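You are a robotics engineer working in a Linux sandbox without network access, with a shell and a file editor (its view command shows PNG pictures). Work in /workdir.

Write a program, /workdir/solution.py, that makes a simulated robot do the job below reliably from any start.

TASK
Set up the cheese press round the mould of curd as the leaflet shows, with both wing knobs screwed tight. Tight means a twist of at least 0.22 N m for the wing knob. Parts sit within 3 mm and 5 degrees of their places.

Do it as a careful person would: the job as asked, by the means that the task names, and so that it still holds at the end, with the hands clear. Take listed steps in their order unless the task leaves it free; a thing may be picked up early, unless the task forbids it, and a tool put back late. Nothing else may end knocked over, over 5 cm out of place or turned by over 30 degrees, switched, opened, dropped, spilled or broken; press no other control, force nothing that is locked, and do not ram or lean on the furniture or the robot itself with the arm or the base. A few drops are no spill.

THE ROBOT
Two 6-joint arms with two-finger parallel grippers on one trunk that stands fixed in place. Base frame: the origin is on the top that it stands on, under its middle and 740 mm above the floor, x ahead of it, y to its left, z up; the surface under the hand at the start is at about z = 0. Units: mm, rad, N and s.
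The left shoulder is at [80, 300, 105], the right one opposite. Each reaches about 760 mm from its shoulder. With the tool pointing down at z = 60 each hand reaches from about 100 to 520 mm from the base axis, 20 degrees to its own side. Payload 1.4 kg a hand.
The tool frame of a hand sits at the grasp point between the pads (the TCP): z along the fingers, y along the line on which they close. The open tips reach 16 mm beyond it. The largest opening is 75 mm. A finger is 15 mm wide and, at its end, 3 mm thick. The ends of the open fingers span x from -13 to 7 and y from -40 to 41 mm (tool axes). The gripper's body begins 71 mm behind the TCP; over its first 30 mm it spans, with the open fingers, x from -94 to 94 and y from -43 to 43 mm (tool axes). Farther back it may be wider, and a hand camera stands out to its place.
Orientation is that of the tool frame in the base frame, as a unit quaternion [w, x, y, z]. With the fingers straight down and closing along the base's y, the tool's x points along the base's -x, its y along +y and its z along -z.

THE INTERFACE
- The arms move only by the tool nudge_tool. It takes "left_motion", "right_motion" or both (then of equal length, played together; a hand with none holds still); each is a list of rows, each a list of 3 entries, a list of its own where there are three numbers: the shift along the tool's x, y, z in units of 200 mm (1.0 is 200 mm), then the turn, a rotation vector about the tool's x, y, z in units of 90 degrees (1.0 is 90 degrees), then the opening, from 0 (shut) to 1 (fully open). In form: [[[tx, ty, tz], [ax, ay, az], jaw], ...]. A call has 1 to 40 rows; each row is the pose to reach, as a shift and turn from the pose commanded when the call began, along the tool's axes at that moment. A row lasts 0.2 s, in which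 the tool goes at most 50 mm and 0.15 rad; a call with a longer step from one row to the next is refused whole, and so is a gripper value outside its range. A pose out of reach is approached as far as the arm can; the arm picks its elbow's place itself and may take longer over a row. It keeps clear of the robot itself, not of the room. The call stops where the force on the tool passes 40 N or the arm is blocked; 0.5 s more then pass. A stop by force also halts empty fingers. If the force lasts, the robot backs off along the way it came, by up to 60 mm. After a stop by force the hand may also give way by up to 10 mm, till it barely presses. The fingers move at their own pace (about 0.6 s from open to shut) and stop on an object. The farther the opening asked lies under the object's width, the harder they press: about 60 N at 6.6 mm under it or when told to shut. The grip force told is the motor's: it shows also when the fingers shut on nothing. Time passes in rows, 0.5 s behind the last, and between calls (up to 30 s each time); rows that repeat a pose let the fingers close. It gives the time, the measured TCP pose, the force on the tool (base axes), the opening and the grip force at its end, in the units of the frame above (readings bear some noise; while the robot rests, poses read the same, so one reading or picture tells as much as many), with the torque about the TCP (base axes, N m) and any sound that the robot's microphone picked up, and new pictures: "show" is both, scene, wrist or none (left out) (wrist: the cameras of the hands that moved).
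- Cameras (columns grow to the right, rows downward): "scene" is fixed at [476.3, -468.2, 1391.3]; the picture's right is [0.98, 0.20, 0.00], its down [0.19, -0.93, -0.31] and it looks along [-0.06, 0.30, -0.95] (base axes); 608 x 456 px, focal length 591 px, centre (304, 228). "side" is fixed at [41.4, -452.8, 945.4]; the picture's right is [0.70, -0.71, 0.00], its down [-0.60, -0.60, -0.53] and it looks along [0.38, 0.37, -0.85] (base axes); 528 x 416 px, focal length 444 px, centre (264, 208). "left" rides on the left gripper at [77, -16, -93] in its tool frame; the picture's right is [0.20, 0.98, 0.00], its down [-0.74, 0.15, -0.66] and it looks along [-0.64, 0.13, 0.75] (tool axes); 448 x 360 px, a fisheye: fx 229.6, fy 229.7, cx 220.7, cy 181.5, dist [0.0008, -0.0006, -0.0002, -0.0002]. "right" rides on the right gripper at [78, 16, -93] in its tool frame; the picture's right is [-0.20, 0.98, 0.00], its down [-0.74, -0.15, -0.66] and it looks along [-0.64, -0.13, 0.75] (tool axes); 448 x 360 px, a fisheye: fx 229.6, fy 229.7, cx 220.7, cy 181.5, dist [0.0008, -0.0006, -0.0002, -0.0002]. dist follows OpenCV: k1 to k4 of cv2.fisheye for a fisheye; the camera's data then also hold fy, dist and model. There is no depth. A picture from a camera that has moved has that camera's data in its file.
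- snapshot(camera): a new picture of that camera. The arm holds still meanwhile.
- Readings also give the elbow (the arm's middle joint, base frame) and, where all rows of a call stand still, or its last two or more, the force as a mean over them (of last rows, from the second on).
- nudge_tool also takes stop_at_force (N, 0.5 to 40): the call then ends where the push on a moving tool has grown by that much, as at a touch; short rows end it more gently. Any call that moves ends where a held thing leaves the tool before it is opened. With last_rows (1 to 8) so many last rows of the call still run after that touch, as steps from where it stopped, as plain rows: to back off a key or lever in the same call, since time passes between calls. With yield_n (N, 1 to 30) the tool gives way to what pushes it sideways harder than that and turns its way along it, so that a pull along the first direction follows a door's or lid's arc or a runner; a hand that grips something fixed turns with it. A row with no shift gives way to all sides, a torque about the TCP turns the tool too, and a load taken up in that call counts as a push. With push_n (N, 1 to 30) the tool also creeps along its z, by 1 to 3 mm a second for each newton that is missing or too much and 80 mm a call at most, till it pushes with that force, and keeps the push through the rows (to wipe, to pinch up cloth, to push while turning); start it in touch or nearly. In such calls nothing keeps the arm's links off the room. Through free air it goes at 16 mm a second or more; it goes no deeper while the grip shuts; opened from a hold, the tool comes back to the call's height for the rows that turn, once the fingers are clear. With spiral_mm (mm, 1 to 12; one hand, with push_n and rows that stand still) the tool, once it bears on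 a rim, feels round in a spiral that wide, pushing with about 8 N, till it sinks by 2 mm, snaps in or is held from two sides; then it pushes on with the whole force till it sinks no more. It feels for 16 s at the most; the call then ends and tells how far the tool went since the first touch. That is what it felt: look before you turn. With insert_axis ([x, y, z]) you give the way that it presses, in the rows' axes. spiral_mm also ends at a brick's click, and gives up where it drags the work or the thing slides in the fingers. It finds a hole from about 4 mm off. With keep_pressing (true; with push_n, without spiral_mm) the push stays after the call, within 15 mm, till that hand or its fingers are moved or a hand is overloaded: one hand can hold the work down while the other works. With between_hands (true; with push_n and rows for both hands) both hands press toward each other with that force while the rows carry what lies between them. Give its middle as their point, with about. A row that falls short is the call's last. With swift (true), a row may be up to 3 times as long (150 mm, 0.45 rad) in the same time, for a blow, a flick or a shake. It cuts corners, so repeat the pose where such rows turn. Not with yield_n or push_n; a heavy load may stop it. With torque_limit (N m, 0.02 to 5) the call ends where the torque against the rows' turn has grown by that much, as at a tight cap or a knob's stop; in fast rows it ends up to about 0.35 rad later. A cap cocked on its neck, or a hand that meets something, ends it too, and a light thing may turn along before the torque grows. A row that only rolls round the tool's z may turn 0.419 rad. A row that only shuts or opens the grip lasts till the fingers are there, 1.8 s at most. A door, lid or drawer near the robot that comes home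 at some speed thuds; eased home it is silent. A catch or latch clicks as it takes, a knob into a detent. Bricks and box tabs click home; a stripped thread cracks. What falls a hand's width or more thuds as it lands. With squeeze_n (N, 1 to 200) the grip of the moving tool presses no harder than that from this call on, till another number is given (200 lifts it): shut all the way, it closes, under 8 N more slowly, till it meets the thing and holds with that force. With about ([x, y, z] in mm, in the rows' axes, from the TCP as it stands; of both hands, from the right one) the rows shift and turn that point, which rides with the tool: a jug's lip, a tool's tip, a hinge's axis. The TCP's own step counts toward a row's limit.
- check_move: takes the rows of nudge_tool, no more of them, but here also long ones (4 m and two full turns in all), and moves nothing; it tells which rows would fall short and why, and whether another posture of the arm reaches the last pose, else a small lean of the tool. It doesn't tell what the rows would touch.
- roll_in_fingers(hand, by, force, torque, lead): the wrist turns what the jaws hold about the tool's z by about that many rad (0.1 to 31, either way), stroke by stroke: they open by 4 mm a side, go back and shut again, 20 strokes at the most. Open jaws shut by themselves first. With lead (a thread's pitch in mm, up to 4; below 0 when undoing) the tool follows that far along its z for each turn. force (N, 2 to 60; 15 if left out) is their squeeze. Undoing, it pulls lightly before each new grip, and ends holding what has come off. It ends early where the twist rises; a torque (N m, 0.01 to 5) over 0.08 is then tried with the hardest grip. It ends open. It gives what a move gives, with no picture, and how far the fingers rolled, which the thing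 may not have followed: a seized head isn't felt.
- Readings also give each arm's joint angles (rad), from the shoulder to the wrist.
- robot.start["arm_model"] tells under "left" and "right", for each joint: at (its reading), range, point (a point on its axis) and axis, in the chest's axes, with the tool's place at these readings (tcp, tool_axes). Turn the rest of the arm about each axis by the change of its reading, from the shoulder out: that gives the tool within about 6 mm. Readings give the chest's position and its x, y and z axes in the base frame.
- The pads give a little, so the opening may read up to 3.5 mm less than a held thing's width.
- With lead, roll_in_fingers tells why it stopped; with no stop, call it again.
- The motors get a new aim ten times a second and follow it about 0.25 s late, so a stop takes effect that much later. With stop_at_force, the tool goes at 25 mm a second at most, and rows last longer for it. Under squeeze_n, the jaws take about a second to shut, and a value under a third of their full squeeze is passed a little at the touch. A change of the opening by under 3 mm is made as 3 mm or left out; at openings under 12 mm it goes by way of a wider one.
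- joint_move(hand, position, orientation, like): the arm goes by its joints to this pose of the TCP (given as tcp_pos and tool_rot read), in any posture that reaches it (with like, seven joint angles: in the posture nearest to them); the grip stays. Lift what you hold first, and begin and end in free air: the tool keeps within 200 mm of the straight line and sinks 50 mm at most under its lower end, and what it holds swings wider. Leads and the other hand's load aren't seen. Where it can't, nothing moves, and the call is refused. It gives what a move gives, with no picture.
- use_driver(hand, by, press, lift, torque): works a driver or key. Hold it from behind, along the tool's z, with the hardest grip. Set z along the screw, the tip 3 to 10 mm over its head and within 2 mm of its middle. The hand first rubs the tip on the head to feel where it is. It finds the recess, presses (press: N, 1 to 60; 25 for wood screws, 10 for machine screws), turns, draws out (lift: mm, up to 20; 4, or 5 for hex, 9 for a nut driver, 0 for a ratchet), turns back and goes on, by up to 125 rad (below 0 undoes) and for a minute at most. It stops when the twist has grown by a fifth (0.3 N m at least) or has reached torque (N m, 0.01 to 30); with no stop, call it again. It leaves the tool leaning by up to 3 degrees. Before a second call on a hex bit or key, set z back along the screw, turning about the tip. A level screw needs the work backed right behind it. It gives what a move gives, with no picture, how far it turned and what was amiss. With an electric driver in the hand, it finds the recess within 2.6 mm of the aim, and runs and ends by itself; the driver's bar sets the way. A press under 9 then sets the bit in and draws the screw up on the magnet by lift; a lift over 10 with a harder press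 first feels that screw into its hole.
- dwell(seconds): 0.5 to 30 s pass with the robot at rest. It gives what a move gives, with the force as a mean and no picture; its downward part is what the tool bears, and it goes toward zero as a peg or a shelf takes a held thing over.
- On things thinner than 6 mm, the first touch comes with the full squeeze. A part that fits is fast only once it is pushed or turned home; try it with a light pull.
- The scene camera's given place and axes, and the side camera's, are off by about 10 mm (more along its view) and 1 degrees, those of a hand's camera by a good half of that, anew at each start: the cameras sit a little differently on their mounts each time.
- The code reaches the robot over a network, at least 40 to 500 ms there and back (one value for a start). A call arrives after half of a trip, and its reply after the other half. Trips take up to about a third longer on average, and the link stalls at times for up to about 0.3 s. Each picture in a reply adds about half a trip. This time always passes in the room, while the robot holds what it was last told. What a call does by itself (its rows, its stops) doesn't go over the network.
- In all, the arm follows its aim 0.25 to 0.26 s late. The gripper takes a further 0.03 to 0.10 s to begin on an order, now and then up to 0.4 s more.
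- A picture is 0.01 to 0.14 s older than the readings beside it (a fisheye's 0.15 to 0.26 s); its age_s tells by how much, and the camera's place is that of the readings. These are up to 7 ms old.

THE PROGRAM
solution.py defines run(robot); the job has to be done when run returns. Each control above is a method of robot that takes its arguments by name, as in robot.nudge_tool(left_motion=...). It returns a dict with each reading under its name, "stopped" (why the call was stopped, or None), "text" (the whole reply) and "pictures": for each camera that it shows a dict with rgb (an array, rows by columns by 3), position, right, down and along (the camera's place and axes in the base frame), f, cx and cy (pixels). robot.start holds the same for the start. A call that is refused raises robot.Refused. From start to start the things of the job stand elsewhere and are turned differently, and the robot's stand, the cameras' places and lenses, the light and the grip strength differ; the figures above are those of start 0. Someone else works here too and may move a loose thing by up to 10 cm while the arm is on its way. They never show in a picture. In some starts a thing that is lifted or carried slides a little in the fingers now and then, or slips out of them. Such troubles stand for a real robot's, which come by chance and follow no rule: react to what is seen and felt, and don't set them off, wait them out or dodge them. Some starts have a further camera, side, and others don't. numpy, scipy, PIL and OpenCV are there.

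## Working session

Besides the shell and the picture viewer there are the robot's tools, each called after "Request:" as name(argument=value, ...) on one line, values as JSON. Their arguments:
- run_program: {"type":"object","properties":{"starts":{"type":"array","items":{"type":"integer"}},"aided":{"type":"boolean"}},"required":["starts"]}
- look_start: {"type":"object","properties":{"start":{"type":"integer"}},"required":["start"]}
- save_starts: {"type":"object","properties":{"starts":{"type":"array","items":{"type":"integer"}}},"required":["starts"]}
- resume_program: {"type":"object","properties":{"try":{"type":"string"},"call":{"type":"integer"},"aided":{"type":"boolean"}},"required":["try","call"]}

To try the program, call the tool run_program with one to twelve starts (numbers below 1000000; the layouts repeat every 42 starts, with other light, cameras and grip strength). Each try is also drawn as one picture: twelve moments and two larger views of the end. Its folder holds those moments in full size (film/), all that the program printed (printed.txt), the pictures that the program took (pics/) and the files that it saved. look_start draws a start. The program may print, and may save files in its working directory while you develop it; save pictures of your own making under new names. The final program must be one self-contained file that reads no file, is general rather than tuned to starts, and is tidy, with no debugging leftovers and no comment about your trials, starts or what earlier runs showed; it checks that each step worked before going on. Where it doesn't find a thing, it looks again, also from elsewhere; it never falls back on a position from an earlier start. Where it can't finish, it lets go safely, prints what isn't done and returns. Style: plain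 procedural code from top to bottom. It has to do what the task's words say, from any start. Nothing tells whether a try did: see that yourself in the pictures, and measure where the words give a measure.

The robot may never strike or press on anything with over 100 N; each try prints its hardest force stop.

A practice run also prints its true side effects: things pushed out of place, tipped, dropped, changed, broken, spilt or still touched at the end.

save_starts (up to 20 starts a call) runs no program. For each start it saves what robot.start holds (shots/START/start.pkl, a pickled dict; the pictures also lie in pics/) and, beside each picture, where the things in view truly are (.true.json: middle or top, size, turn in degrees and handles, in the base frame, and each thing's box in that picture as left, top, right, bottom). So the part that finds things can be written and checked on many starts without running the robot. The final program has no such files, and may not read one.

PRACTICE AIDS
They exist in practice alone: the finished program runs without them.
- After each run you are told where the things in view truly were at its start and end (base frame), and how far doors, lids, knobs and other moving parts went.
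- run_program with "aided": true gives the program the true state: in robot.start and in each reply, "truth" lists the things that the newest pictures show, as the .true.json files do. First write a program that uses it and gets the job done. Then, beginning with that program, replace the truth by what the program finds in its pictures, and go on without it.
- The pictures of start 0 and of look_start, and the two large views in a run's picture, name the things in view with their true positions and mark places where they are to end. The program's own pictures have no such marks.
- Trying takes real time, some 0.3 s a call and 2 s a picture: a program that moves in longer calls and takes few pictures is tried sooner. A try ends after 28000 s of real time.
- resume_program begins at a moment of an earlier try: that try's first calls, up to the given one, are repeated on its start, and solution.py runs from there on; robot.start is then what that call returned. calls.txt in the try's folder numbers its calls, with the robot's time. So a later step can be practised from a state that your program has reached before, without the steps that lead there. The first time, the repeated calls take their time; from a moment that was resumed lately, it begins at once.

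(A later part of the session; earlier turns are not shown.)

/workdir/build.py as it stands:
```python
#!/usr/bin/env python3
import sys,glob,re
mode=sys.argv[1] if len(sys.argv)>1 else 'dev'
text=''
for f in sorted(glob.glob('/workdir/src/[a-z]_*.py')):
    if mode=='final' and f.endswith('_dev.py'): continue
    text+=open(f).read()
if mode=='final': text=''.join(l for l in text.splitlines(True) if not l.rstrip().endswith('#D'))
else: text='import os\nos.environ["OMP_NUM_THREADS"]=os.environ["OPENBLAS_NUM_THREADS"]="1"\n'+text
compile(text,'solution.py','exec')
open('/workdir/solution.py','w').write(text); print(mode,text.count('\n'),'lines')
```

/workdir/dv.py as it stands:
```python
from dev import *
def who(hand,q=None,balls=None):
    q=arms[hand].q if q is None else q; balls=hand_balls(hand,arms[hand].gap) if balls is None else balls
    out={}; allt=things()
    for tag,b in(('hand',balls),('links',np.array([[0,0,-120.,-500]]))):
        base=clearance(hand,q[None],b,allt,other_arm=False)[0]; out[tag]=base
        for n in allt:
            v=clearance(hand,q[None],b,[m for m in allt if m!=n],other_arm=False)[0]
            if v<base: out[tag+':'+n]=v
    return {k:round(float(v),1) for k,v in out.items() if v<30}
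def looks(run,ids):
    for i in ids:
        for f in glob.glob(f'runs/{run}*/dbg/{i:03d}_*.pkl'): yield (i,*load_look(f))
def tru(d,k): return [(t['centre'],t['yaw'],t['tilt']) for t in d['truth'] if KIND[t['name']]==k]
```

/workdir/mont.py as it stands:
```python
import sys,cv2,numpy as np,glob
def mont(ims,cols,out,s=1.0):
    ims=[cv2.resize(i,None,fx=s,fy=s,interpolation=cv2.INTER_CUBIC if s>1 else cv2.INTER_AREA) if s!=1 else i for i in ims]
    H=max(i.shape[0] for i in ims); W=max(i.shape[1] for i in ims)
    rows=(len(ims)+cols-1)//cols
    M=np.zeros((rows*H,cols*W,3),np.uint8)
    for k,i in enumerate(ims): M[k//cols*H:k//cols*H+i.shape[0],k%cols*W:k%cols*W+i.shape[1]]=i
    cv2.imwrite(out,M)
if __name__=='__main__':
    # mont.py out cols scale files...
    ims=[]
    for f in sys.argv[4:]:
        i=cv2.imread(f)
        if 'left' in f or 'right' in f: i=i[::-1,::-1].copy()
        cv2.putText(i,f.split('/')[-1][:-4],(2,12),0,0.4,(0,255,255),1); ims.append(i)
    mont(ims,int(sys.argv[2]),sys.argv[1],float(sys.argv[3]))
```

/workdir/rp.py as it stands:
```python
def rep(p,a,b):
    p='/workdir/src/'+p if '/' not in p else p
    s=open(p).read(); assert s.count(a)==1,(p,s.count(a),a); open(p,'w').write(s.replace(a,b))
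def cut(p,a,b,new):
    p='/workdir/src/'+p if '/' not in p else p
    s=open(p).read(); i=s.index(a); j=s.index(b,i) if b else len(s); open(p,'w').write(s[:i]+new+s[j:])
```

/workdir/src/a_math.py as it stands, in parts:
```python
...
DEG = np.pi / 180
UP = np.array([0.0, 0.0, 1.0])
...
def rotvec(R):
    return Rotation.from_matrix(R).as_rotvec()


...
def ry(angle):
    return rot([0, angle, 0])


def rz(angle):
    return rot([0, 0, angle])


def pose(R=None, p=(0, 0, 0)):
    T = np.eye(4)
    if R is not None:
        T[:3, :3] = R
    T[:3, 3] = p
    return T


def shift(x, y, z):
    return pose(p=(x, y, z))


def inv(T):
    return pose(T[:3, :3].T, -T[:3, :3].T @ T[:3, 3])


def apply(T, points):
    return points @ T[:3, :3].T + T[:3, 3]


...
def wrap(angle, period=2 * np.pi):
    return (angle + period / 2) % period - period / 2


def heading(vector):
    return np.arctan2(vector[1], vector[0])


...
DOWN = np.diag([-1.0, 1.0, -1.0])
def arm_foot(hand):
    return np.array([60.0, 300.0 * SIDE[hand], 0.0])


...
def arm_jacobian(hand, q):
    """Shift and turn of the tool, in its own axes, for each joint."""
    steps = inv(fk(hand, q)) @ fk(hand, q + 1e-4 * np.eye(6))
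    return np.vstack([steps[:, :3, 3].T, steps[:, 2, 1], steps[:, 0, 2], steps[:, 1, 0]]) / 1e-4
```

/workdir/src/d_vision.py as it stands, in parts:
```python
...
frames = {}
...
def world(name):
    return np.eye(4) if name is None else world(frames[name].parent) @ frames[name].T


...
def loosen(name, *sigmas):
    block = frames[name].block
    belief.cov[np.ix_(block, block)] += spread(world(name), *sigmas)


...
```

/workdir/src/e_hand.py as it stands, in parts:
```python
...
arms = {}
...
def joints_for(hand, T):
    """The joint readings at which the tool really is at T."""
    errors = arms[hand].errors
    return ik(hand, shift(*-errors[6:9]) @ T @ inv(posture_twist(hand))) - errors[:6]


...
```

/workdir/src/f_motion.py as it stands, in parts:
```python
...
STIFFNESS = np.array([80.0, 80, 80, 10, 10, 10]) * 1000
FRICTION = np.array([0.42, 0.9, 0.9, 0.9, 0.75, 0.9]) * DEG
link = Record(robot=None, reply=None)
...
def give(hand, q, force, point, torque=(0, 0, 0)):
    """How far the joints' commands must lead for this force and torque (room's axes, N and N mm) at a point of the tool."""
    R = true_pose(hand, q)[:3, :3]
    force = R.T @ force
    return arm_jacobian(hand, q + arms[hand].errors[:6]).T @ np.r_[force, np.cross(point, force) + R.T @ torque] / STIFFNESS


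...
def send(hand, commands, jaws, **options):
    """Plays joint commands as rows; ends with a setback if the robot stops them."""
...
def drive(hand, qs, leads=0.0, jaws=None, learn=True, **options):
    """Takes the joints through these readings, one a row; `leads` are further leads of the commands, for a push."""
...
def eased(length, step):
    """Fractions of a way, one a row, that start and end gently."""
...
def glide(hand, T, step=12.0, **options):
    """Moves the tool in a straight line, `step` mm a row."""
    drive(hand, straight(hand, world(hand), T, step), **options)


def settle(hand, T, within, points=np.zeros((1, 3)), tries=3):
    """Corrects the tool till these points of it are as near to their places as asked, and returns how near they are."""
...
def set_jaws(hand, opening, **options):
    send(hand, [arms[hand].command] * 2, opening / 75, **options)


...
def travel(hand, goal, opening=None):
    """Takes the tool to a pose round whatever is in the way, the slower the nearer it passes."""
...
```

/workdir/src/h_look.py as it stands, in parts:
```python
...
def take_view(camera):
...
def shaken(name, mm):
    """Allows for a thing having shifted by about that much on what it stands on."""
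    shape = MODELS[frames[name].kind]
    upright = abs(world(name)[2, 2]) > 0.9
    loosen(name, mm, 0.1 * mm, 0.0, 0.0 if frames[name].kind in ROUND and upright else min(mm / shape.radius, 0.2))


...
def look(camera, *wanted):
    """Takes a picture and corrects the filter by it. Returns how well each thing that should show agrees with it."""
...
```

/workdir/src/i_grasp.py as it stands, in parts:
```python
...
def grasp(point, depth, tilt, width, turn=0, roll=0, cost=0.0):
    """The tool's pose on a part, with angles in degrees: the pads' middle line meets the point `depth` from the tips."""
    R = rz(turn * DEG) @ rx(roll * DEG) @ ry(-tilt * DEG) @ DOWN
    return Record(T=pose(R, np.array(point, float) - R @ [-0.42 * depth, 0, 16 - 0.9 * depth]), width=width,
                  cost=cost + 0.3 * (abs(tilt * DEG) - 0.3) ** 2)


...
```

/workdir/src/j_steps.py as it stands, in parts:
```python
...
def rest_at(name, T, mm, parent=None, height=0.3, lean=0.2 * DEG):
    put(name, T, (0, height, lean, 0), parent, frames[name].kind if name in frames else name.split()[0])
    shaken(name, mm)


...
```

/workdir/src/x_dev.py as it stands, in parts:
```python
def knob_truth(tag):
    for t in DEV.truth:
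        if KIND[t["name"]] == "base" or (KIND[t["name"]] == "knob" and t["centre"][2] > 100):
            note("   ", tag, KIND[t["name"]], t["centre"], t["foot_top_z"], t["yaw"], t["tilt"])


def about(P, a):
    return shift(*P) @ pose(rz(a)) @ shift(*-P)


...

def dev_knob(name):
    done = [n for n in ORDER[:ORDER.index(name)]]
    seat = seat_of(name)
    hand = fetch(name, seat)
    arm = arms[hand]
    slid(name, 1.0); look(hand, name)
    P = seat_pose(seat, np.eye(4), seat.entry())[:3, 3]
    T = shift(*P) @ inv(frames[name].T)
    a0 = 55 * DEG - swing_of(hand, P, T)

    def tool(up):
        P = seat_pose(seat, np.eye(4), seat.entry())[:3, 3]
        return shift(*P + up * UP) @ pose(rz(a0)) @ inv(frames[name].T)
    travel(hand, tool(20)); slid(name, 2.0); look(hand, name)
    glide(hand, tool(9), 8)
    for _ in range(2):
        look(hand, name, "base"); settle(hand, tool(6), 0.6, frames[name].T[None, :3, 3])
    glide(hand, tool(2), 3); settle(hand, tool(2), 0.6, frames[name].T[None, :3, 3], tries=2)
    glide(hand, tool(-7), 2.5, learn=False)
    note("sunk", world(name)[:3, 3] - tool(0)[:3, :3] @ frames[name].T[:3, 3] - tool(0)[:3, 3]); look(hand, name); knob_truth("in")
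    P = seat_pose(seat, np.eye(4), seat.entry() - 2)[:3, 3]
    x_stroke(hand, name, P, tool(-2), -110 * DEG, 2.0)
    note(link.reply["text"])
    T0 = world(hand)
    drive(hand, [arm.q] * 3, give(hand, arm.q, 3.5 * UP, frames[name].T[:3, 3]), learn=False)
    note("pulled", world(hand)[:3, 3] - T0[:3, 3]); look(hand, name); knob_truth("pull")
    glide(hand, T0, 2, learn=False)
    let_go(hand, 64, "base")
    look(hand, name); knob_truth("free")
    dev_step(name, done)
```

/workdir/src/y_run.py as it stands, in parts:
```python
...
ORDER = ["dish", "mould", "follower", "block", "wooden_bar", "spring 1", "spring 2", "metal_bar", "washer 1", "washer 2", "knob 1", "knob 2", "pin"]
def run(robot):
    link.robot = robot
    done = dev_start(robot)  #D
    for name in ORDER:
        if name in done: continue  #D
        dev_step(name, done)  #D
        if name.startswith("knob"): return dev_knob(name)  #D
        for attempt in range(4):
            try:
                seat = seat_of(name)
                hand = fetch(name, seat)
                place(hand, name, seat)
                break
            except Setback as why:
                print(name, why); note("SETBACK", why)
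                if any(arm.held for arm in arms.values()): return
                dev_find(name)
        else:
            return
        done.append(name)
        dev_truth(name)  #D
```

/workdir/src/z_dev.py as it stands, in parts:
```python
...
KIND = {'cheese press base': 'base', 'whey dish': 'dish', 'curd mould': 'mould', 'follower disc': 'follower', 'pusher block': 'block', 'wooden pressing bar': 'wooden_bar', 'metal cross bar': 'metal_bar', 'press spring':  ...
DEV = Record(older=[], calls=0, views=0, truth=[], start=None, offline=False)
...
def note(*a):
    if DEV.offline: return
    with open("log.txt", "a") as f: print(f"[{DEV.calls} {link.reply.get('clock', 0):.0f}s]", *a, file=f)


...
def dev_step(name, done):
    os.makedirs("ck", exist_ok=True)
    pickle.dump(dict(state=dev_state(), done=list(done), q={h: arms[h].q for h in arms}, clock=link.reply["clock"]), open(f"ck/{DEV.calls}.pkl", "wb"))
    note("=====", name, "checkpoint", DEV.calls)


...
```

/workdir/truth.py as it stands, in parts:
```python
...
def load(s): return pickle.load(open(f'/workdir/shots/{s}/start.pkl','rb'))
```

```bash
cd /workdir && cat runs/020_start4/log.txt | cut -c1-220
```

```text
[323 476s] ===== knob 1 checkpoint 323
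[323 476s] plan knob 1 left cost 2.33 tilt 80 [ -0.   -12.1   17.21] None
[325 481s] look 75 left 8 {'knob 1': 0.71}
[327 483s] look 76 left 6 {'knob 1': 0.65}
[330 488s] closed knob 1 46.9 [ 0.04 -0.02 -0.25]
[331 490s] lifted knob 1 46.9 bias [ 0.03 -0.38  0.11 -0.15  0.02  0.08]
[332 490s] look 77 left 6 {'knob 1': 0.58}
[334 497s] look 78 left 8 {'washer 2': 0.34, 'knob 1': 0.57}
[336 499s] look 79 left 8 {'knob 1': 0.56}
[340 503s] look 80 left 7 {'knob 1': 0.55}
[346 511s] sunk [ 0.64  0.06 -2.03]
[347 511s] look 81 left 7 {'knob 1': 0.58}
[347 511s]     in base [549.0, 174.0, 112.0] [0.0, 224.0] 175.0 0
[347 511s]     in knob [454.0, 182.0, 232.0] [220.0, 244.0] 128.0 0
[348 514s] stroke -37 off [-0.31  1.21  0.35] turn [-0.19 -0.08  0.02] [1.4, -1.8, 1.4] [-0.01, -0.03, 0.08] None
[349 514s] look 82 left 6 {'knob 1': 0.58}
[349 514s]     s base [546.0, 171.0, 112.0] [0.0, 224.0] 173.0 0
[349 514s]     s knob [452.0, 182.0, 232.0] [220.0, 244.0] 92.0 0
[350 516s] stroke -73 off [-0.54 -0.27 -0.06] turn [-0.31  0.17 -1.08] [-1.2, -1.2, 1.2] [-0.11, 0.01, 0.03] None
[351 516s] look 83 left 8 {'knob 1': 0.6}
[351 516s]     s base [546.0, 171.0, 112.0] [0.0, 224.0] 173.0 0
[351 516s]     s knob [452.0, 182.0, 232.0] [220.0, 244.0] 53.0 0
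[352 519s] stroke -110 off [-1.48 -0.59  0.17] turn [-0.11  0.52 -1.42] [-0.3, -2.4, -0.6] [-0.28, 0.01, 0.04] None
[353 519s] look 84 left 10 {'knob 1': 0.58}
[353 519s]     s base [546.0, 171.0, 112.0] [0.0, 224.0] 173.0 0
[353 519s]     s knob [452.0, 182.0, 232.0] [220.0, 244.0] 17.0 0
[353 519s] clock: 519.3
left_tcp_pos: [452.2, 192.5, 235.2]
left_tool_rot: [0.484, 0.449, 0.64, -0.392]
left_contact_force: [-0.3, -2.4, -0.6]
left_torque: [-0.28, 0.01, 0.04]
left_finger_gap: 47.2
left_grip_force: 52.7
left_joint angles: [-0.112, 0.152, 0.0, 1.625, 0.738, 0.279, -0.855]
left_elbow: [119.1, 307.1, 366.0]
right_tcp_pos: [149.4, -508.7, 240.5]
right_tool_rot: [0.157, 0.537, 0.822, -0.103]
right_contact_force: [-0.1, -0.1, -0.6]
right_torque: [0.0, -0.03, 0.01]
right_finger_gap: 74.9
right_grip_force: 0.0
right_joint angles: [-1.166, -0.241, 0.0, 1.562, 1.443, 1.567, -0.009]
right_elbow: [43.0, -260.0, 360.9]
left joints allow a turn about the tool's z of: [1.047, -3.142]
chest position: [0.0, -0.0, 105.0]
chest axes: [[1.0, 0.0, 0.0], [0.0, 1.0, 0.0], [0.0, 0.0, 1.0]]
[354 521s] pulled [-0.83 -1.31  1.31]
[355 521s] look 85 left 9 {'washer 2': 0.36, 'knob 1': 0.59}
[355 521s]     pull base [546.0, 171.0, 112.0] [0.0, 224.0] 173.0 0
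[355 521s]     pull knob [452.0, 182.0, 232.0] [220.0, 244.0] 17.0 0
[360 526s] look 86 left 9 {'knob 1': 0.73, 'washer 1': 0.3}
[360 526s]     free base [546.0, 171.0, 112.0] [0.0, 224.0] 173.0 0
[360 526s]     free knob [452.0, 182.0, 232.0] [220.0, 244.0] 17.0 0
[360 526s] ===== knob 1 checkpoint 360
```

```bash
cd /workdir && python3 - <<'E'
from rp import *
cut('x_dev.py','def dev_knob',None,'''def dev_knob(name):
    done = [n for n in ORDER[:ORDER.index(name)]]
    hand = "left"; arm = arms[hand]
    look(hand, name); knob_truth("start")
    K = world(name); P = K[:3, 3].copy(); phi = heading(K[:3, 0])
    R = rz(heading(P - arm_foot(hand))) @ ry(-35 * DEG) @ DOWN
    tip = np.array([-2.0, 0, 12])
    def tool(a, up=0):
        return pose(R, P + [19 * np.cos(a), 19 * np.sin(a), 23.5 - 4 + up] - R @ tip)
    a = phi + np.pi / 2
    travel(hand, tool(a, 30), 0)
    look(hand, name); P = world(name)[:3, 3].copy()
    glide(hand, tool(a), 6); settle(hand, tool(a), 1.0)
    look(hand, name); knob_truth("down")
    for k in range(24):
        step = 360 if k < 3 else 90
        angles = a - np.arange(1, step // 30 + 1) * 30 * DEG
        a = angles[-1]
        drive(hand, joints_for(hand, np.array([tool(b) for b in angles])), learn=False)
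        off = apply(world(hand), tip) - apply(tool(a), tip)
        loosen(name, 0.2, 0.5, 0, 0); f = frames[name]
        note("circle", k, round(a / DEG), "off (radial, ahead, up)", (rz(-a) @ off) * [1, -1, 1], link.reply[hand + "_contact_force"], link.reply.get("sound"))
        take_view(hand); knob_truth("c")
        t = [t for t in DEV.truth if KIND[t["name"]] == "knob" and t["centre"][2] > 100]
        if t: P[2] = world("base")[2, 3] + t[0]["foot_top_z"][0]
        if (rz(-a) @ off)[1] > 9: break
    glide(hand, shift(0, 0, 30) @ world(hand), 8)
    t = t[0]; rest_at(name, pose(rz(t["yaw"] * DEG), (*world(name)[:2, 3], P[2])), 1.5, "base", 1.0); shaken("base", 3)
    set_jaws(hand, 64)
    look(hand, name); knob_truth("end")
    dev_step(name, done)
''')
rep('y_run.py','''        dev_step(name, done)  #D
''','''        dev_step(name, done)  #D
''')
E
./build.py dev; echo /workdir/runs/020_start4 > resume.txt
```

```text
dev 1731 lines
```

Request:
resume_program(try="020_start4", call=360, aided=true)

```text
start 4: the program ran to its end; ended at 552 s after 17 calls; force stops 0; side effects: none; picture: runs/021_start4/film.png
truly, at the start (base frame, mm): cheese press base middle [549.0, 174.0, 112.0], turned 176.0 degrees; whey dish middle [269.0, 391.0, 11.0], turned -16.0 degrees; curd mould middle [108.0, -139.0, 36.0], turned 45.0 degrees; follower disc middle [377.0, -104.0, 23.0], turned 28.0 degrees; pusher block middle [441.0, 33.0, 13.0], turned 0.0 degrees; wooden pressing bar middle [248.0, 87.0, 24.0], turned -83.0 degrees; gauge pin middle [456.0, 354.0, 53.0], turned -90.0 degrees; press spring middle [395.0, 363.0, 29.0], turned -23.0 degrees; press spring middle [520.0, 436.0, 19.0], turned 107.0 degrees; metal cross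 bar middle [313.0, 94.0, 19.0], turned -83.0 degrees; nylon washer middle [399.0, 503.0, 23.0], turned -90.0 degrees; nylon washer middle [399.0, 453.0, 23.0], turned -90.0 degrees; wing knob middle [127.0, 30.0, 10.0], turned 57.0 degrees; wing knob middle [403.0, -303.0, 10.0], turned 147.0 degrees; leaflet middle [638.0, -222.0, 133.0], turned -84.0 degrees; peg board middle [427.0, 429.0, 18.0], turned -90.0 degrees
truly, at the end (base frame, mm): cheese press base middle [546.0, 171.0, 112.0], turned 173.0 degrees; whey dish middle [545.0, 163.0, 41.0], turned -7.0 degrees; curd mould middle [546.0, 171.0, 70.0], turned 97.0 degrees; follower disc middle [546.0, 172.0, 101.0], turned -7.0 degrees; pusher block middle [546.0, 172.0, 128.0], turned 37.0 degrees; wooden pressing bar middle [546.0, 171.0, 150.0], turned -6.0 degrees; gauge pin middle [456.0, 354.0, 53.0], turned -90.0 degrees; press spring middle [451.0, 182.0, 179.0], turned -47.0 degrees; press spring middle [640.0, 160.0, 179.0], turned 83.0 degrees; metal cross bar middle [546.0, 172.0, 203.0], turned -7.0 degrees; nylon washer middle [451.0, 183.0, 210.0], turned -120.0 degrees; nylon washer middle [641.0, 160.0, 210.0], turned -148.0 degrees; wing knob middle [452.0, 182.0, 231.0], turned -179.0 degrees; wing knob middle [403.0, -303.0, 10.0], turned 147.0 degrees; bar rest middle [280.0, 90.0, 7.0], turned -83.0 degrees; peg board middle [428.0, 429.0, 18.0], turned -90.0 degrees
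resumed /workdir/runs/020_start4/ck/360.pkl 0.020318951639104615
```

```bash
cd /workdir && cat runs/021_start4/log.txt | cut -c1-220 | grep -v " c base" ; grep " c base" runs/021_start4/log.txt | cut -c15- | uniq -c
```

```text
[360 526s] ===== knob 1 checkpoint 360
[361 526s] look 87 left 9 {'knob 1': 0.72, 'washer 1': 0.26}
[361 526s]     start base [546.0, 171.0, 112.0] [0.0, 224.0] 173.0 0
[361 526s]     start knob [452.0, 182.0, 232.0] [220.0, 244.0] 17.0 0
[363 532s] look 88 left 9 {'knob 1': 0.43}
[368 538s] look 89 left 9 {'knob 1': 0.49}
[368 538s]     down base [546.0, 171.0, 112.0] [0.0, 224.0] 173.0 0
[368 538s]     down knob [452.0, 182.0, 232.0] [220.0, 244.0] 17.0 0
[369 542s] circle 0 -433 off (radial, ahead, up) [-1.74  2.87 -1.27] [2.0, -0.3, 1.8] None
[370 542s]     c knob [452.0, 182.0, 232.0] [220.0, 244.0] -27.0 0
[371 545s] circle 1 -793 off (radial, ahead, up) [-15.98   8.78   1.41] [-0.9, 1.4, 4.3] None
[372 545s]     c knob [452.0, 182.0, 231.0] [219.0, 243.0] -72.0 0
[373 548s] circle 2 -1153 off (radial, ahead, up) [-23.66  -9.    -1.26] [2.6, 4.2, 1.7] None
[374 548s]     c knob [452.0, 182.0, 231.0] [219.0, 243.0] -179.0 0
[377 552s] look 90 left 9 {'knob 1': 0.41}
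[377 552s]     end base [546.0, 171.0, 112.0] [0.0, 224.0] 173.0 0
[377 552s]     end knob [452.0, 182.0, 231.0] [219.0, 243.0] -179.0 0
[377 552s] ===== knob 1 checkpoint 377
      3  c base [546.0, 171.0, 112.0] [0.0, 224.0] 173.0 0
```

```bash
cd /workdir && ls runs/021_start4/pics | head -30; python3 mont.py v/a.png 3 1.3 $(ls runs/021_start4/pics/*left.png | tail -7 | head -6)
```

```text
406_left.json
406_left.png
407_left.json
407_left.png
410_left.json
410_left.png
415_left.json
415_left.png
417_left.json
417_left.png
419_left.json
419_left.png
421_left.json
421_left.png
424_left.json
424_left.png
```

View /workdir/v/a.png

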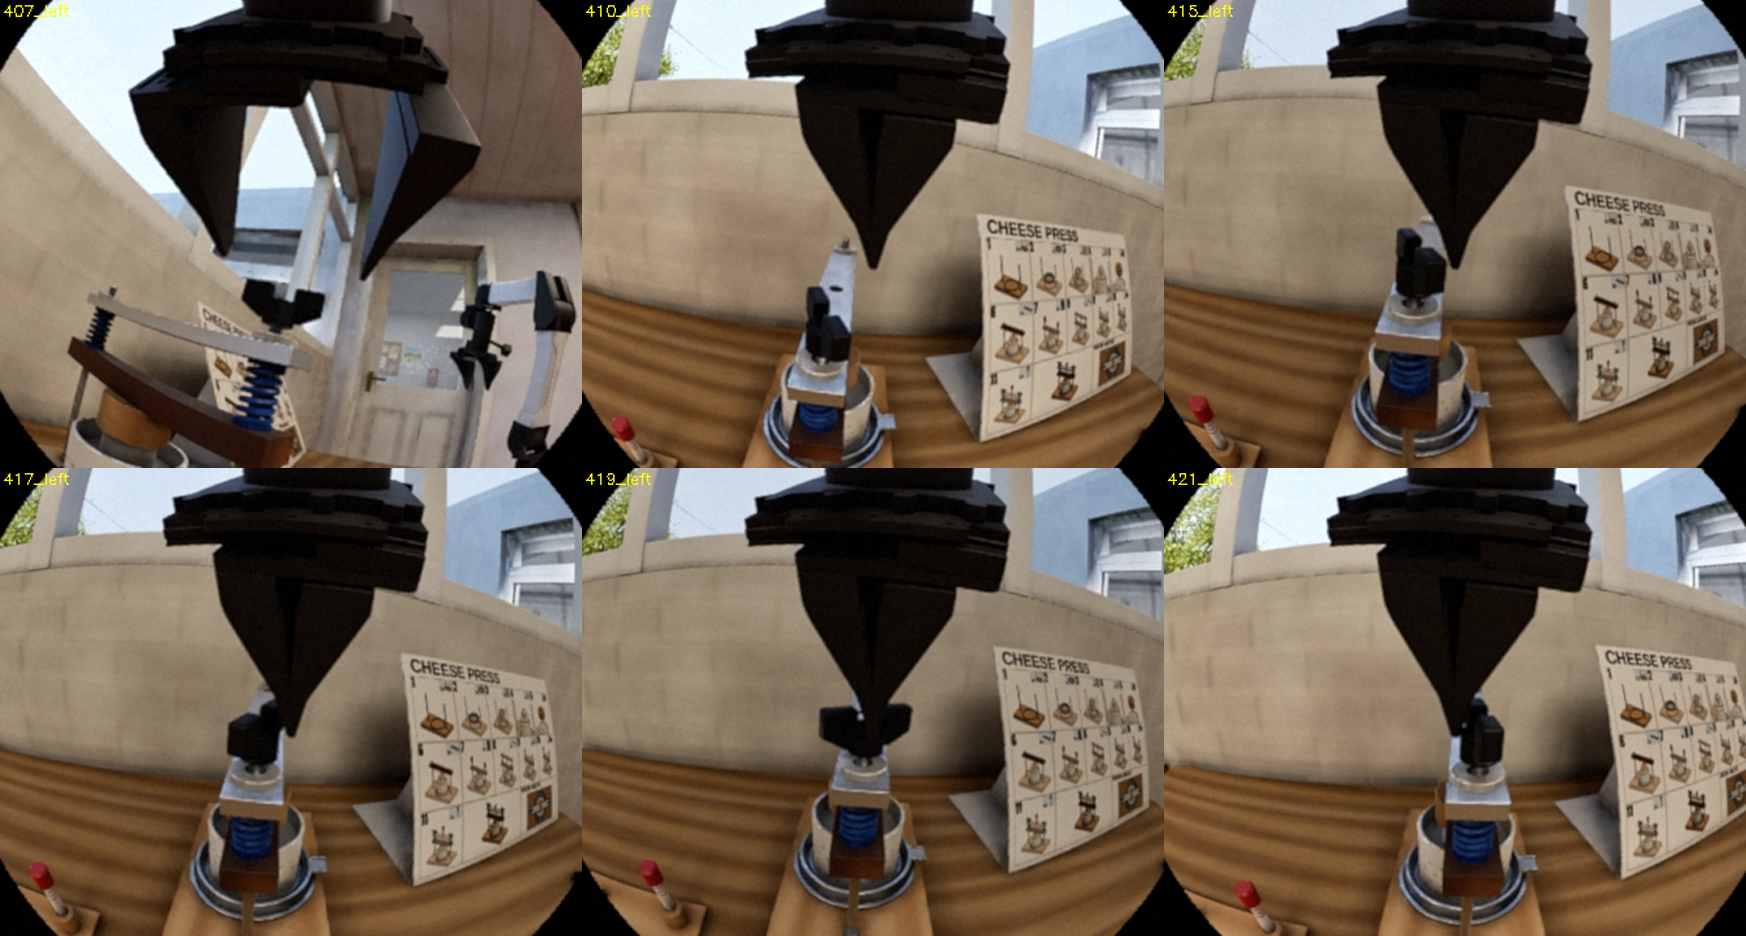

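```bash
cd /workdir && python3 - <<'E'
import pickle,glob
d=pickle.load(open(sorted(glob.glob('runs/021_start4/dbg/*.pkl'))[-1],'rb')) if 0 else None
E
OMP_NUM_THREADS=1 python3 - <<'E'
from dv import *
for i,v,d in looks('021',[90]):
    for t in d['truth']:
        if KIND[t['name']] in('knob','base'): print(t)
E
python3 - <<'E'
from rp import *
cut('x_dev.py','def dev_knob',None,'''def dev_knob(name):
    done = [n for n in ORDER[:ORDER.index(name)]]
    hand = "left"; arm = arms[hand]
    for k in range(30):
        look(hand, name)
        K = world(name); P = K[:3, 3].copy(); phi = heading(K[:3, 0]); b = heading(P - arm_foot(hand))
        s = wrap(phi - b - 15 * DEG, np.pi / 2) + 15 * DEG
        if s < 20 * DEG and k == 0: pass
        tips = abs(np.cos(b + s - phi)) < 0.5
        g = grasp((0, 0, 17), 7, 55, 48) if tips else grasp((0, 0, 9), 5, 55, 17)
        def tool(up=0): return shift(*world(name)[:3, 3] + up * UP) @ pose(rz(b + s)) @ g.T
        if k == 0: travel(hand, tool(25), 64)
        else:
            T0 = world(hand); turn = wrap(b + s - heading(np.cross(T0[:3, 1], UP)))
            drive(hand, joints_for(hand, np.array([about(P, turn * t) @ T0 for t in eased(abs(turn), 9 * DEG)])), learn=False)
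        glide(hand, tool(22), 10, jaws=(g.width + 16) / 75)
        look(hand, name)
        glide(hand, tool(0), 7); settle(hand, tool(0), 1.0, tries=2)
        set_jaws(hand, 0); note("grip", k, "tips" if tips else "hub", round(s / DEG), arm.gap)
        P = world(name)[:3, 3].copy(); T0 = world(hand); point = apply(inv(T0), P)
        angle = -max(s + 45 * DEG, 30 * DEG)
        a = eased(abs(angle), 7 * DEG) * angle
        drive(hand, joints_for(hand, np.array([about(P, x) @ T0 for x in a])), learn=False)
        want = about(P, angle) @ T0; lag = rotvec(world(hand)[:3, :3] @ want[:3, :3].T) / DEG
        note("stroke", round(angle / DEG), "off", apply(world(hand), point) - P, "turn", lag, link.reply[hand + "_contact_force"], link.reply[hand + "_torque"], link.reply.get("sound"), arm.gap)
        rest_at(name, about(P, angle + lag[2] * DEG) @ K, 1.0, "base", 0.5); loosen(name, 0, 0, 0, 5 * DEG); shaken("base", 1.5)
        set_jaws(hand, g.width + 16)
        glide(hand, shift(0, 0, 22) @ want, 9)
        look(hand, name); knob_truth("s"); note("mine", (inv(world("base")) @ world(name))[:3, 3], heading(world(name)[:3, 0]) / DEG)
        dev_step(name, done)
        if lag[2] > 6: break
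''')
E
./build.py dev
```

```text
{'name': 'cheese press base', 'centre': [546.0, 171.0, 112.0], 'size': [250.0, 150.0, 224.0], 'yaw': 173.0, 'tilt': 0, 'foot_top_z': [0.0, 224.0]}
{'name': 'wing knob', 'centre': [452.0, 182.0, 231.0], 'size': [48.0, 19.0, 24.0], 'yaw': -179.0, 'tilt': 0, 'foot_top_z': [219.0, 243.0]}
{'name': 'wing knob', 'centre': [403.0, -303.0, 10.0], 'size': [48.0, 19.0, 24.0], 'yaw': 147.0, 'tilt': 90, 'foot_top_z': [0.0, 19.0]}
dev 1731 lines
```

Request:
resume_program(try="020_start4", call=360, aided=true)

```text
start 4: the program crashed; ended at 946 s after 252 calls; force stops 0; side effects: cp knob is still touched; picture: runs/022_start4/film.png
truly, at the start (base frame, mm): cheese press base middle [549.0, 174.0, 112.0], turned 176.0 degrees; whey dish middle [269.0, 391.0, 11.0], turned -16.0 degrees; curd mould middle [108.0, -139.0, 36.0], turned 45.0 degrees; follower disc middle [377.0, -104.0, 23.0], turned 28.0 degrees; pusher block middle [441.0, 33.0, 13.0], turned 0.0 degrees; wooden pressing bar middle [248.0, 87.0, 24.0], turned -83.0 degrees; gauge pin middle [456.0, 354.0, 53.0], turned -90.0 degrees; press spring middle [395.0, 363.0, 29.0], turned -23.0 degrees; press spring middle [520.0, 436.0, 19.0], turned 107.0 degrees; metal cross bar middle [313.0, 94.0, 19.0], turned -83.0 degrees; nylon washer middle [399.0, 503.0, 23.0], turned -90.0 degrees; nylon washer middle [399.0, 453.0, 23.0], turned -90.0 degrees; wing knob middle [127.0, 30.0, 10.0], turned 57.0 degrees; wing knob middle [403.0, -303.0, 10.0], turned 147.0 degrees; leaflet middle [638.0, -222.0, 133.0], turned -84.0 degrees; peg board middle [427.0, 429.0, 18.0], turned -90.0 degrees
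truly, at the end (base frame, mm): cheese press base middle [546.0, 171.0, 112.0], turned 173.0 degrees; whey dish middle [545.0, 163.0, 41.0], turned -7.0 degrees; curd mould middle [545.0, 171.0, 70.0], turned 97.0 degrees; follower disc middle [545.0, 172.0, 101.0], turned -7.0 degrees; pusher block middle [545.0, 172.0, 128.0], turned 37.0 degrees; wooden pressing bar middle [545.0, 171.0, 150.0], turned -6.0 degrees; gauge pin middle [456.0, 354.0, 53.0], turned -90.0 degrees; press spring middle [451.0, 182.0, 179.0], turned -47.0 degrees; press spring middle [639.0, 160.0, 179.0], turned 83.0 degrees; metal cross bar middle [545.0, 171.0, 203.0], turned -7.0 degrees; nylon washer middle [451.0, 181.0, 210.0], turned 145.0 degrees; nylon washer middle [641.0, 160.0, 210.0], turned -148.0 degrees; wing knob middle [451.0, 182.0, 225.0], turned -11.0 degrees; wing knob middle [403.0, -303.0, 10.0], turned 147.0 degrees; bar rest middle [280.0, 90.0, 7.0], turned -83.0 degrees; peg board middle [428.0, 429.0, 18.0], turned -90.0 degrees
resumed /workdir/runs/020_start4/ck/360.pkl 0.020318951639104615
Traceback (most recent call last):
  File "solution.py", line 1597, in run
    if name.startswith("knob"): return dev_knob(name)  #D
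                                       ~~~~~~~~^^^^^^
  File "solution.py", line 1551, in dev_knob
    drive(hand, joints_for(hand, np.array([about(P, x) @ T0 for x in a])), learn=False)
    ~~~~~^^^^^^^^^^^^^^^^^^^^^^^^^^^^^^^^^^^^^^^^^^^^^^^^^^^^^^^^^^^^^^^^^^^^^^^^^^^^^^
  File "solution.py", line 857, in drive
    send(hand, np.array(commands) + leads, arm.jaw if jaws is None else jaws, **options)
    ~~~~^^^^^^^^^^^^^^^^^^^^^^^^^^^^^^^^^^^^^^^^^^^^^^^^^^^^^^^^^^^^^^^^^^^^^^^^^^^^^^^^
  File "solution.py", line 848, in send
    raise Setback(link.reply["stopped"])
<run_path>.Setback: stopped in row 5 (left hand): the held thing left the tool; the commanded pose is now the measured one
```

```bash
cd /workdir && cat runs/022_start4/log.txt | cut -c1-220 | grep -v " s base\|look\|=====" ; grep " s base" runs/022_start4/log.txt | cut -c15- | uniq -c
```

```text
[368 540s] grip 0 hub 34 17.8
[369 543s] stroke -79 off [-4.33 -0.2  -0.44] turn [ 0.17  1.1  -0.04] [-2.8, -1.1, 0.2] [0.15, 0.08, 0.02] None 17.8
[372 546s]     s knob [452.0, 182.0, 231.0] [219.0, 243.0] -61.0 0
[372 546s] mine [ 94.79   0.66 221.39] 116.33044302119686
[379 558s] grip 1 tips 43 47.2
[380 562s] stroke -88 off [-2.7   0.61 -1.5 ] turn [-0.02  0.7   0.08] [-3.0, -1.4, 0.8] [0.03, -0.06, 0.03] None 47.2
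[383 565s]     s knob [452.0, 182.0, 231.0] [219.0, 243.0] -147.0 0
[383 565s] mine [ 94.29  -0.03 220.8 ] 27.772688280474387
[389 575s] grip 2 hub 45 17.8
[390 579s] stroke -90 off [-1.82 -0.89 -0.81] turn [0.01 1.   0.63] [-2.3, -1.7, 0.2] [0.09, 0.1, 0.09] None 17.8
[393 582s]     s knob [452.0, 182.0, 231.0] [219.0, 243.0] 126.0 0
[393 582s] mine [ 94.8    0.41 220.75] -71.27329353181531
[399 592s] grip 3 tips 36 47.2
[400 596s] stroke -81 off [-0.69 -0.7  -1.37] turn [0.13 0.76 0.61] [-1.6, -0.9, 0.3] [0.04, 0.08, 0.05] None 47.2
[403 599s]     s knob [452.0, 182.0, 231.0] [219.0, 243.0] 46.0 0
[403 599s] mine [ 94.27   0.52 220.43] -134.4411775760424
[410 608s] grip 4 tips -26 47.2
[411 610s] stroke -30 off [-1.39 -0.72 -0.96] turn [0.17 0.19 0.41] [-1.0, -3.3, 0.3] [0.15, 0.01, 0.03] None 47.2
[414 612s]     s knob [452.0, 182.0, 230.0] [218.0, 242.0] 16.0 0
[414 612s] mine [ 94.35   0.54 220.39] -164.08653026953104
[421 624s] grip 5 hub 34 17.8
[422 627s] stroke -79 off [ 0.87 -1.2  -0.82] turn [-0.23  0.5   0.85] [-0.2, -1.2, -0.4] [0.01, 0.22, 0.1] None 17.8
[425 630s]     s knob [452.0, 182.0, 230.0] [218.0, 242.0] -61.0 0
[425 630s] mine [ 94.68   1.19 220.13] 116.69773701291638
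[433 644s] grip 6 tips 43 47.5
[434 648s] stroke -88 off [-1.02 -0.16 -1.45] turn [0.35 0.66 0.71] [-1.1, -1.2, 0.8] [-0.02, 0.1, 0.13] None 47.5
[437 651s]     s knob [452.0, 182.0, 230.0] [218.0, 242.0] -148.0 0
[437 651s] mine [ 94.83  -0.1  219.46] 28.638116280748942
[443 661s] grip 7 hub 45 17.8
[444 665s] stroke -90 off [-0.25 -1.6  -0.87] turn [-0.3   0.26  1.  ] [-0.8, -2.0, -0.9] [0.01, 0.26, 0.13] None 17.8
[447 668s]     s knob [452.0, 182.0, 230.0] [218.0, 242.0] 124.0 0
[447 668s] mine [ 95.26  -0.15 219.75] -60.53820214256586
[455 681s] grip 8 tips 46 47.5
[456 685s] stroke -91 off [-0.61 -0.31 -0.93] turn [0.16 0.11 0.67] [-2.7, -2.2, 0.0] [0.0, 0.1, 0.04] None 47.5
[459 688s]     s knob [452.0, 182.0, 229.0] [217.0, 241.0] 33.0 0
[459 688s] mine [ 94.56   0.2  219.08] -148.30927496060323
[466 700s] grip 9 hub 47 17.8
[467 704s] stroke -92 off [-0.57 -1.62 -0.64] turn [-0.02  0.51  0.49] [-1.7, -1.6, 0.1] [0.0, 0.11, 0.05] None 17.8
[470 707s]     s knob [452.0, 182.0, 229.0] [217.0, 241.0] -58.0 0
[470 707s] mine [ 95.23   0.53 218.7 ] 118.97555674885638
[478 720s] grip 10 tips 46 47.5
[479 724s] stroke -91 off [-0.56 -0.25 -1.25] turn [0.29 0.48 0.89] [-2.9, -0.2, 0.2] [-0.02, 0.1, 0.13] None 47.5
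[482 726s]     s knob [452.0, 182.0, 229.0] [217.0, 241.0] -147.0 0
[482 726s] mine [ 95.21  -0.07 218.25] 28.980430650046994
[489 738s] grip 11 hub 45 17.8
[490 742s] stroke -90 off [ 0.27 -0.94 -0.14] turn [-0.05 -0.14  0.43] [-0.5, -2.6, 0.2] [-0.05, 0.24, 0.08] None 17.8
[493 745s]     s knob [452.0, 182.0, 228.0] [216.0, 240.0] 126.0 0
[493 745s] mine [ 95.3    0.5  218.24] -60.245639106684095
[500 756s] grip 12 tips 47 47.2
[501 760s] stroke -92 off [ 2.15 -0.36 -1.46] turn [0.16 0.41 1.24] [0.1, -2.9, 0.6] [0.08, 0.3, 0.1] None 47.2
[504 763s]     s knob [452.0, 182.0, 228.0] [216.0, 240.0] 35.0 0
[504 763s] mine [ 94.71   0.2  217.83] -147.28716852507404
[512 776s] grip 13 hub 50 17.8
[513 780s] stroke -95 off [-1.41 -0.9  -0.82] turn [0.09 0.73 0.54] [-2.0, -0.9, 1.6] [0.1, 0.09, 0.07] None 17.8
[516 783s]     s knob [452.0, 182.0, 228.0] [216.0, 240.0] -58.0 0
[516 783s] mine [ 95.02   0.92 217.33] 118.23648071522547
[524 796s] grip 14 tips 45 47.5
[525 800s] stroke -90 off [-0.72 -0.34 -1.12] turn [0.31 0.66 0.57] [-2.2, -1.3, 0.0] [-0.08, 0.02, 0.09] None 47.5
[528 803s]     s knob [452.0, 182.0, 227.0] [215.0, 239.0] -148.0 0
[528 803s] mine [ 95.4    0.04 217.12] 29.131774858133124
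[534 814s] grip 15 hub 46 17.8
[535 817s] stroke -91 off [-0.24 -0.81 -0.8 ] turn [-0.07  0.32  0.82] [-1.0, -2.0, 0.2] [-0.04, 0.22, 0.1] None 17.8
[538 820s]     s knob [452.0, 182.0, 227.0] [215.0, 239.0] 123.0 0
[538 820s] mine [ 95.55   0.26 217.09] -58.795777980866625
[546 833s] grip 16 tips 48 47.2
[547 837s] stroke -93 off [-0.51 -0.93 -1.  ] turn [0.1  0.48 0.88] [-1.7, -1.7, 0.8] [0.04, 0.06, 0.09] None 47.2
[550 840s]     s knob [452.0, 182.0, 227.0] [215.0, 239.0] 30.0 0
[550 840s] mine [ 95.     0.04 216.48] -152.3921900286811
[556 851s] grip 17 hub 44 17.8
[557 854s] stroke -89 off [-1.48 -1.31 -0.53] turn [-0.37  0.59  0.89] [-0.8, -1.2, -0.4] [-0.03, 0.23, 0.07] None 17.8
[560 857s]     s knob [452.0, 182.0, 226.0] [214.0, 238.0] -54.0 0
[560 857s] mine [ 95.38   1.18 216.2 ] 121.23773642045589
[568 870s] grip 18 tips 48 47.5
[569 874s] stroke -93 off [-0.51 -0.29 -0.89] turn [-0.14  0.57  1.02] [-2.2, -1.4, -0.3] [0.1, 0.21, 0.07] None 47.2
[572 877s]     s knob [452.0, 182.0, 226.0] [214.0, 238.0] -146.0 0
[572 877s] mine [ 95.56   0.27 215.98] 34.258744215383516
[580 890s] grip 19 hub 53 17.8
[581 894s] stroke -98 off [-0.8  -0.39 -0.34] turn [-0.37  0.62  0.86] [-2.3, -1.0, -0.2] [0.0, 0.22, 0.07] None 17.8
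[584 897s]     s knob [451.0, 182.0, 226.0] [214.0, 238.0] 117.0 0
[584 897s] mine [ 95.18   0.98 215.68] -61.07822449289868
[591 909s] grip 20 tips 45 47.2
[592 913s] stroke -90 off [-0.32 -0.67 -0.71] turn [-0.19  0.54  0.52] [-1.9, -1.3, 0.3] [-0.06, 0.08, 0.04] None 47.2
[595 916s]     s knob [451.0, 182.0, 225.0] [213.0, 237.0] 29.0 0
[595 916s] mine [ 95.17   0.45 215.32] -152.86238796774708
[601 926s] grip 21 hub 42 22.8
[602 930s] stroke -87 off [-1.21 -1.58 -0.55] turn [ 0.06 -0.08  0.33] [-2.1, -2.3, 0.4] [-0.01, 0.02, 0.07] None 22.4
[605 933s]     s knob [451.0, 182.0, 225.0] [213.0, 237.0] -40.0 0
[605 933s] mine [ 96.66  -0.07 215.05] 113.50199446606737
[611 944s] grip 22 tips 40 45.5
     17  s base [546.0, 171.0, 112.0] [0.0, 224.0] 173.0 0
      1  s base [546.0, 171.0, 112.0] [0.0, 224.0] 174.0 0
      4  s base [546.0, 171.0, 112.0] [0.0, 224.0] 173.0 0
```

```bash
cd /workdir
python3 - <<'E'
from rp import *
cut('x_dev.py','def dev_knob',None,'''def dev_knob(name):
    done = [n for n in ORDER[:ORDER.index(name)]]
    hand = "left"; arm = arms[hand]
    look(hand, name)
    K = world(name); P = K[:3, 3].copy(); phi = heading(K[:3, 0]); b = heading(P - arm_foot(hand))
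    s = wrap(phi - b - 15 * DEG, np.pi / 2) + 15 * DEG
    g = grasp((0, 0, 12.5), 5, 55, 19)
    def tool(up=0): return shift(*world(name)[:3, 3] + up * UP) @ pose(rz(b + s)) @ g.T
    T0 = world(hand); turn = wrap(b + s - heading(np.cross(T0[:3, 1], UP)))
    drive(hand, joints_for(hand, np.array([about(P, turn * t) @ T0 for t in eased(abs(turn), 9 * DEG)])), learn=False)
    glide(hand, tool(22), 10, jaws=(g.width + 16) / 75)
    look(hand, name)
    glide(hand, tool(0), 7); settle(hand, tool(0), 1.0, tries=2)
    set_jaws(hand, 0); note("grip", round(s / DEG), arm.gap)
    P = world(name)[:3, 3].copy(); T0 = world(hand); point = apply(inv(T0), P)
    def turned(): return rotvec(world(hand)[:3, :3] @ T0[:3, :3].T)[2]
    for k in range(60):
        M = [100, 200, 300, 400, 500, 600, 800, 1000][min(7, stage)] if k else 100
        if k == 0: stage = 0
        a = turned()
        big = 8 * DEG if k < 4 else 0.3 * DEG
        qs = joints_for(hand, np.array([about(P, a - big * t) @ T0 for t in (0.5, 1)]))
        lead = give(hand, qs[-1], np.zeros(3), point, -M * UP)
        way = np.sign(qs[-1] - joints_for(hand, about(P, a) @ T0))
        send(hand, qs + arm.bias + lead + FRICTION * way, 0.0)
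        tau = STIFFNESS * (arm.command - arm.bias - arm.q - FRICTION * way)
        w = np.linalg.solve(arm_jacobian(hand, arm.q + arm.errors[:6]).T, tau); R = world(hand)[:3, :3]
        F = R @ w[:3]; Mz = (R @ (w[3:] - np.cross(point, w[:3])))
        take_view(hand); t = [t for t in DEV.truth if KIND[t["name"]] == "knob" and t["centre"][2] > 100][0]; bb = [t for t in DEV.truth if KIND[t["name"]] == "base"][0]
        note(k, "M", M, "turned", round(turned() / DEG, 1), "off", (apply(world(hand), point) - P).round(1), "F", F.round(1), "Mz", Mz.round(0), link.reply[hand + "_torque"], arm.gap, t["yaw"], t["foot_top_z"][0], bb["centre"][:2], bb["yaw"], link.reply.get("sound") or "")
        if k >= 4 and a - turned() < 1.2 * DEG: stage += 1
        if stage > 9: break
    note(link.reply["text"][-300:])
''')
E
./build.py dev; echo /workdir/runs/022_start4 > resume.txt
```

```text
dev 1733 lines
```

Request:
resume_program(try="022_start4", call=595, aided=true)

```text
start 4: the program ran to its end; ended at 1010 s after 127 calls; force stops 0; side effects: cp knob is still touched; picture: runs/023_start4/film.png
truly, at the start (base frame, mm): cheese press base middle [549.0, 174.0, 112.0], turned 176.0 degrees; whey dish middle [269.0, 391.0, 11.0], turned -16.0 degrees; curd mould middle [108.0, -139.0, 36.0], turned 45.0 degrees; follower disc middle [377.0, -104.0, 23.0], turned 28.0 degrees; pusher block middle [441.0, 33.0, 13.0], turned 0.0 degrees; wooden pressing bar middle [248.0, 87.0, 24.0], turned -83.0 degrees; gauge pin middle [456.0, 354.0, 53.0], turned -90.0 degrees; press spring middle [395.0, 363.0, 29.0], turned -23.0 degrees; press spring middle [520.0, 436.0, 19.0], turned 107.0 degrees; metal cross bar middle [313.0, 94.0, 19.0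], turned -83.0 degrees; nylon washer middle [399.0, 503.0, 23.0], turned -90.0 degrees; nylon washer middle [399.0, 453.0, 23.0], turned -90.0 degrees; wing knob middle [127.0, 30.0, 10.0], turned 57.0 degrees; wing knob middle [403.0, -303.0, 10.0], turned 147.0 degrees; leaflet middle [638.0, -222.0, 133.0], turned -84.0 degrees; peg board middle [427.0, 429.0, 18.0], turned -90.0 degrees
truly, at the end (base frame, mm): cheese press base middle [546.0, 171.0, 112.0], turned 174.0 degrees; whey dish middle [545.0, 163.0, 41.0], turned -7.0 degrees; curd mould middle [546.0, 171.0, 70.0], turned 97.0 degrees; follower disc middle [545.0, 172.0, 101.0], turned -7.0 degrees; pusher block middle [545.0, 172.0, 128.0], turned 37.0 degrees; wooden pressing bar middle [546.0, 171.0, 150.0], turned -6.0 degrees; gauge pin middle [456.0, 354.0, 53.0], turned -90.0 degrees; press spring middle [451.0, 182.0, 179.0], turned -47.0 degrees; press spring middle [640.0, 160.0, 179.0], turned 83.0 degrees; metal cross bar middle [545.0, 171.0, 203.0], turned -7.0 degrees; nylon washer middle [451.0, 182.0, 211.0], turned -120.0 degrees; nylon washer middle [641.0, 160.0, 210.0], turned -148.0 degrees; wing knob middle [451.0, 182.0, 225.0], turned -75.0 degrees; wing knob middle [403.0, -303.0, 10.0], turned 147.0 degrees; bar rest middle [280.0, 90.0, 7.0], turned -83.0 degrees; peg board middle [428.0, 429.0, 18.0], turned -90.0 degrees
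resumed /workdir/runs/022_start4/ck/595.pkl 0.011277231186278536
```

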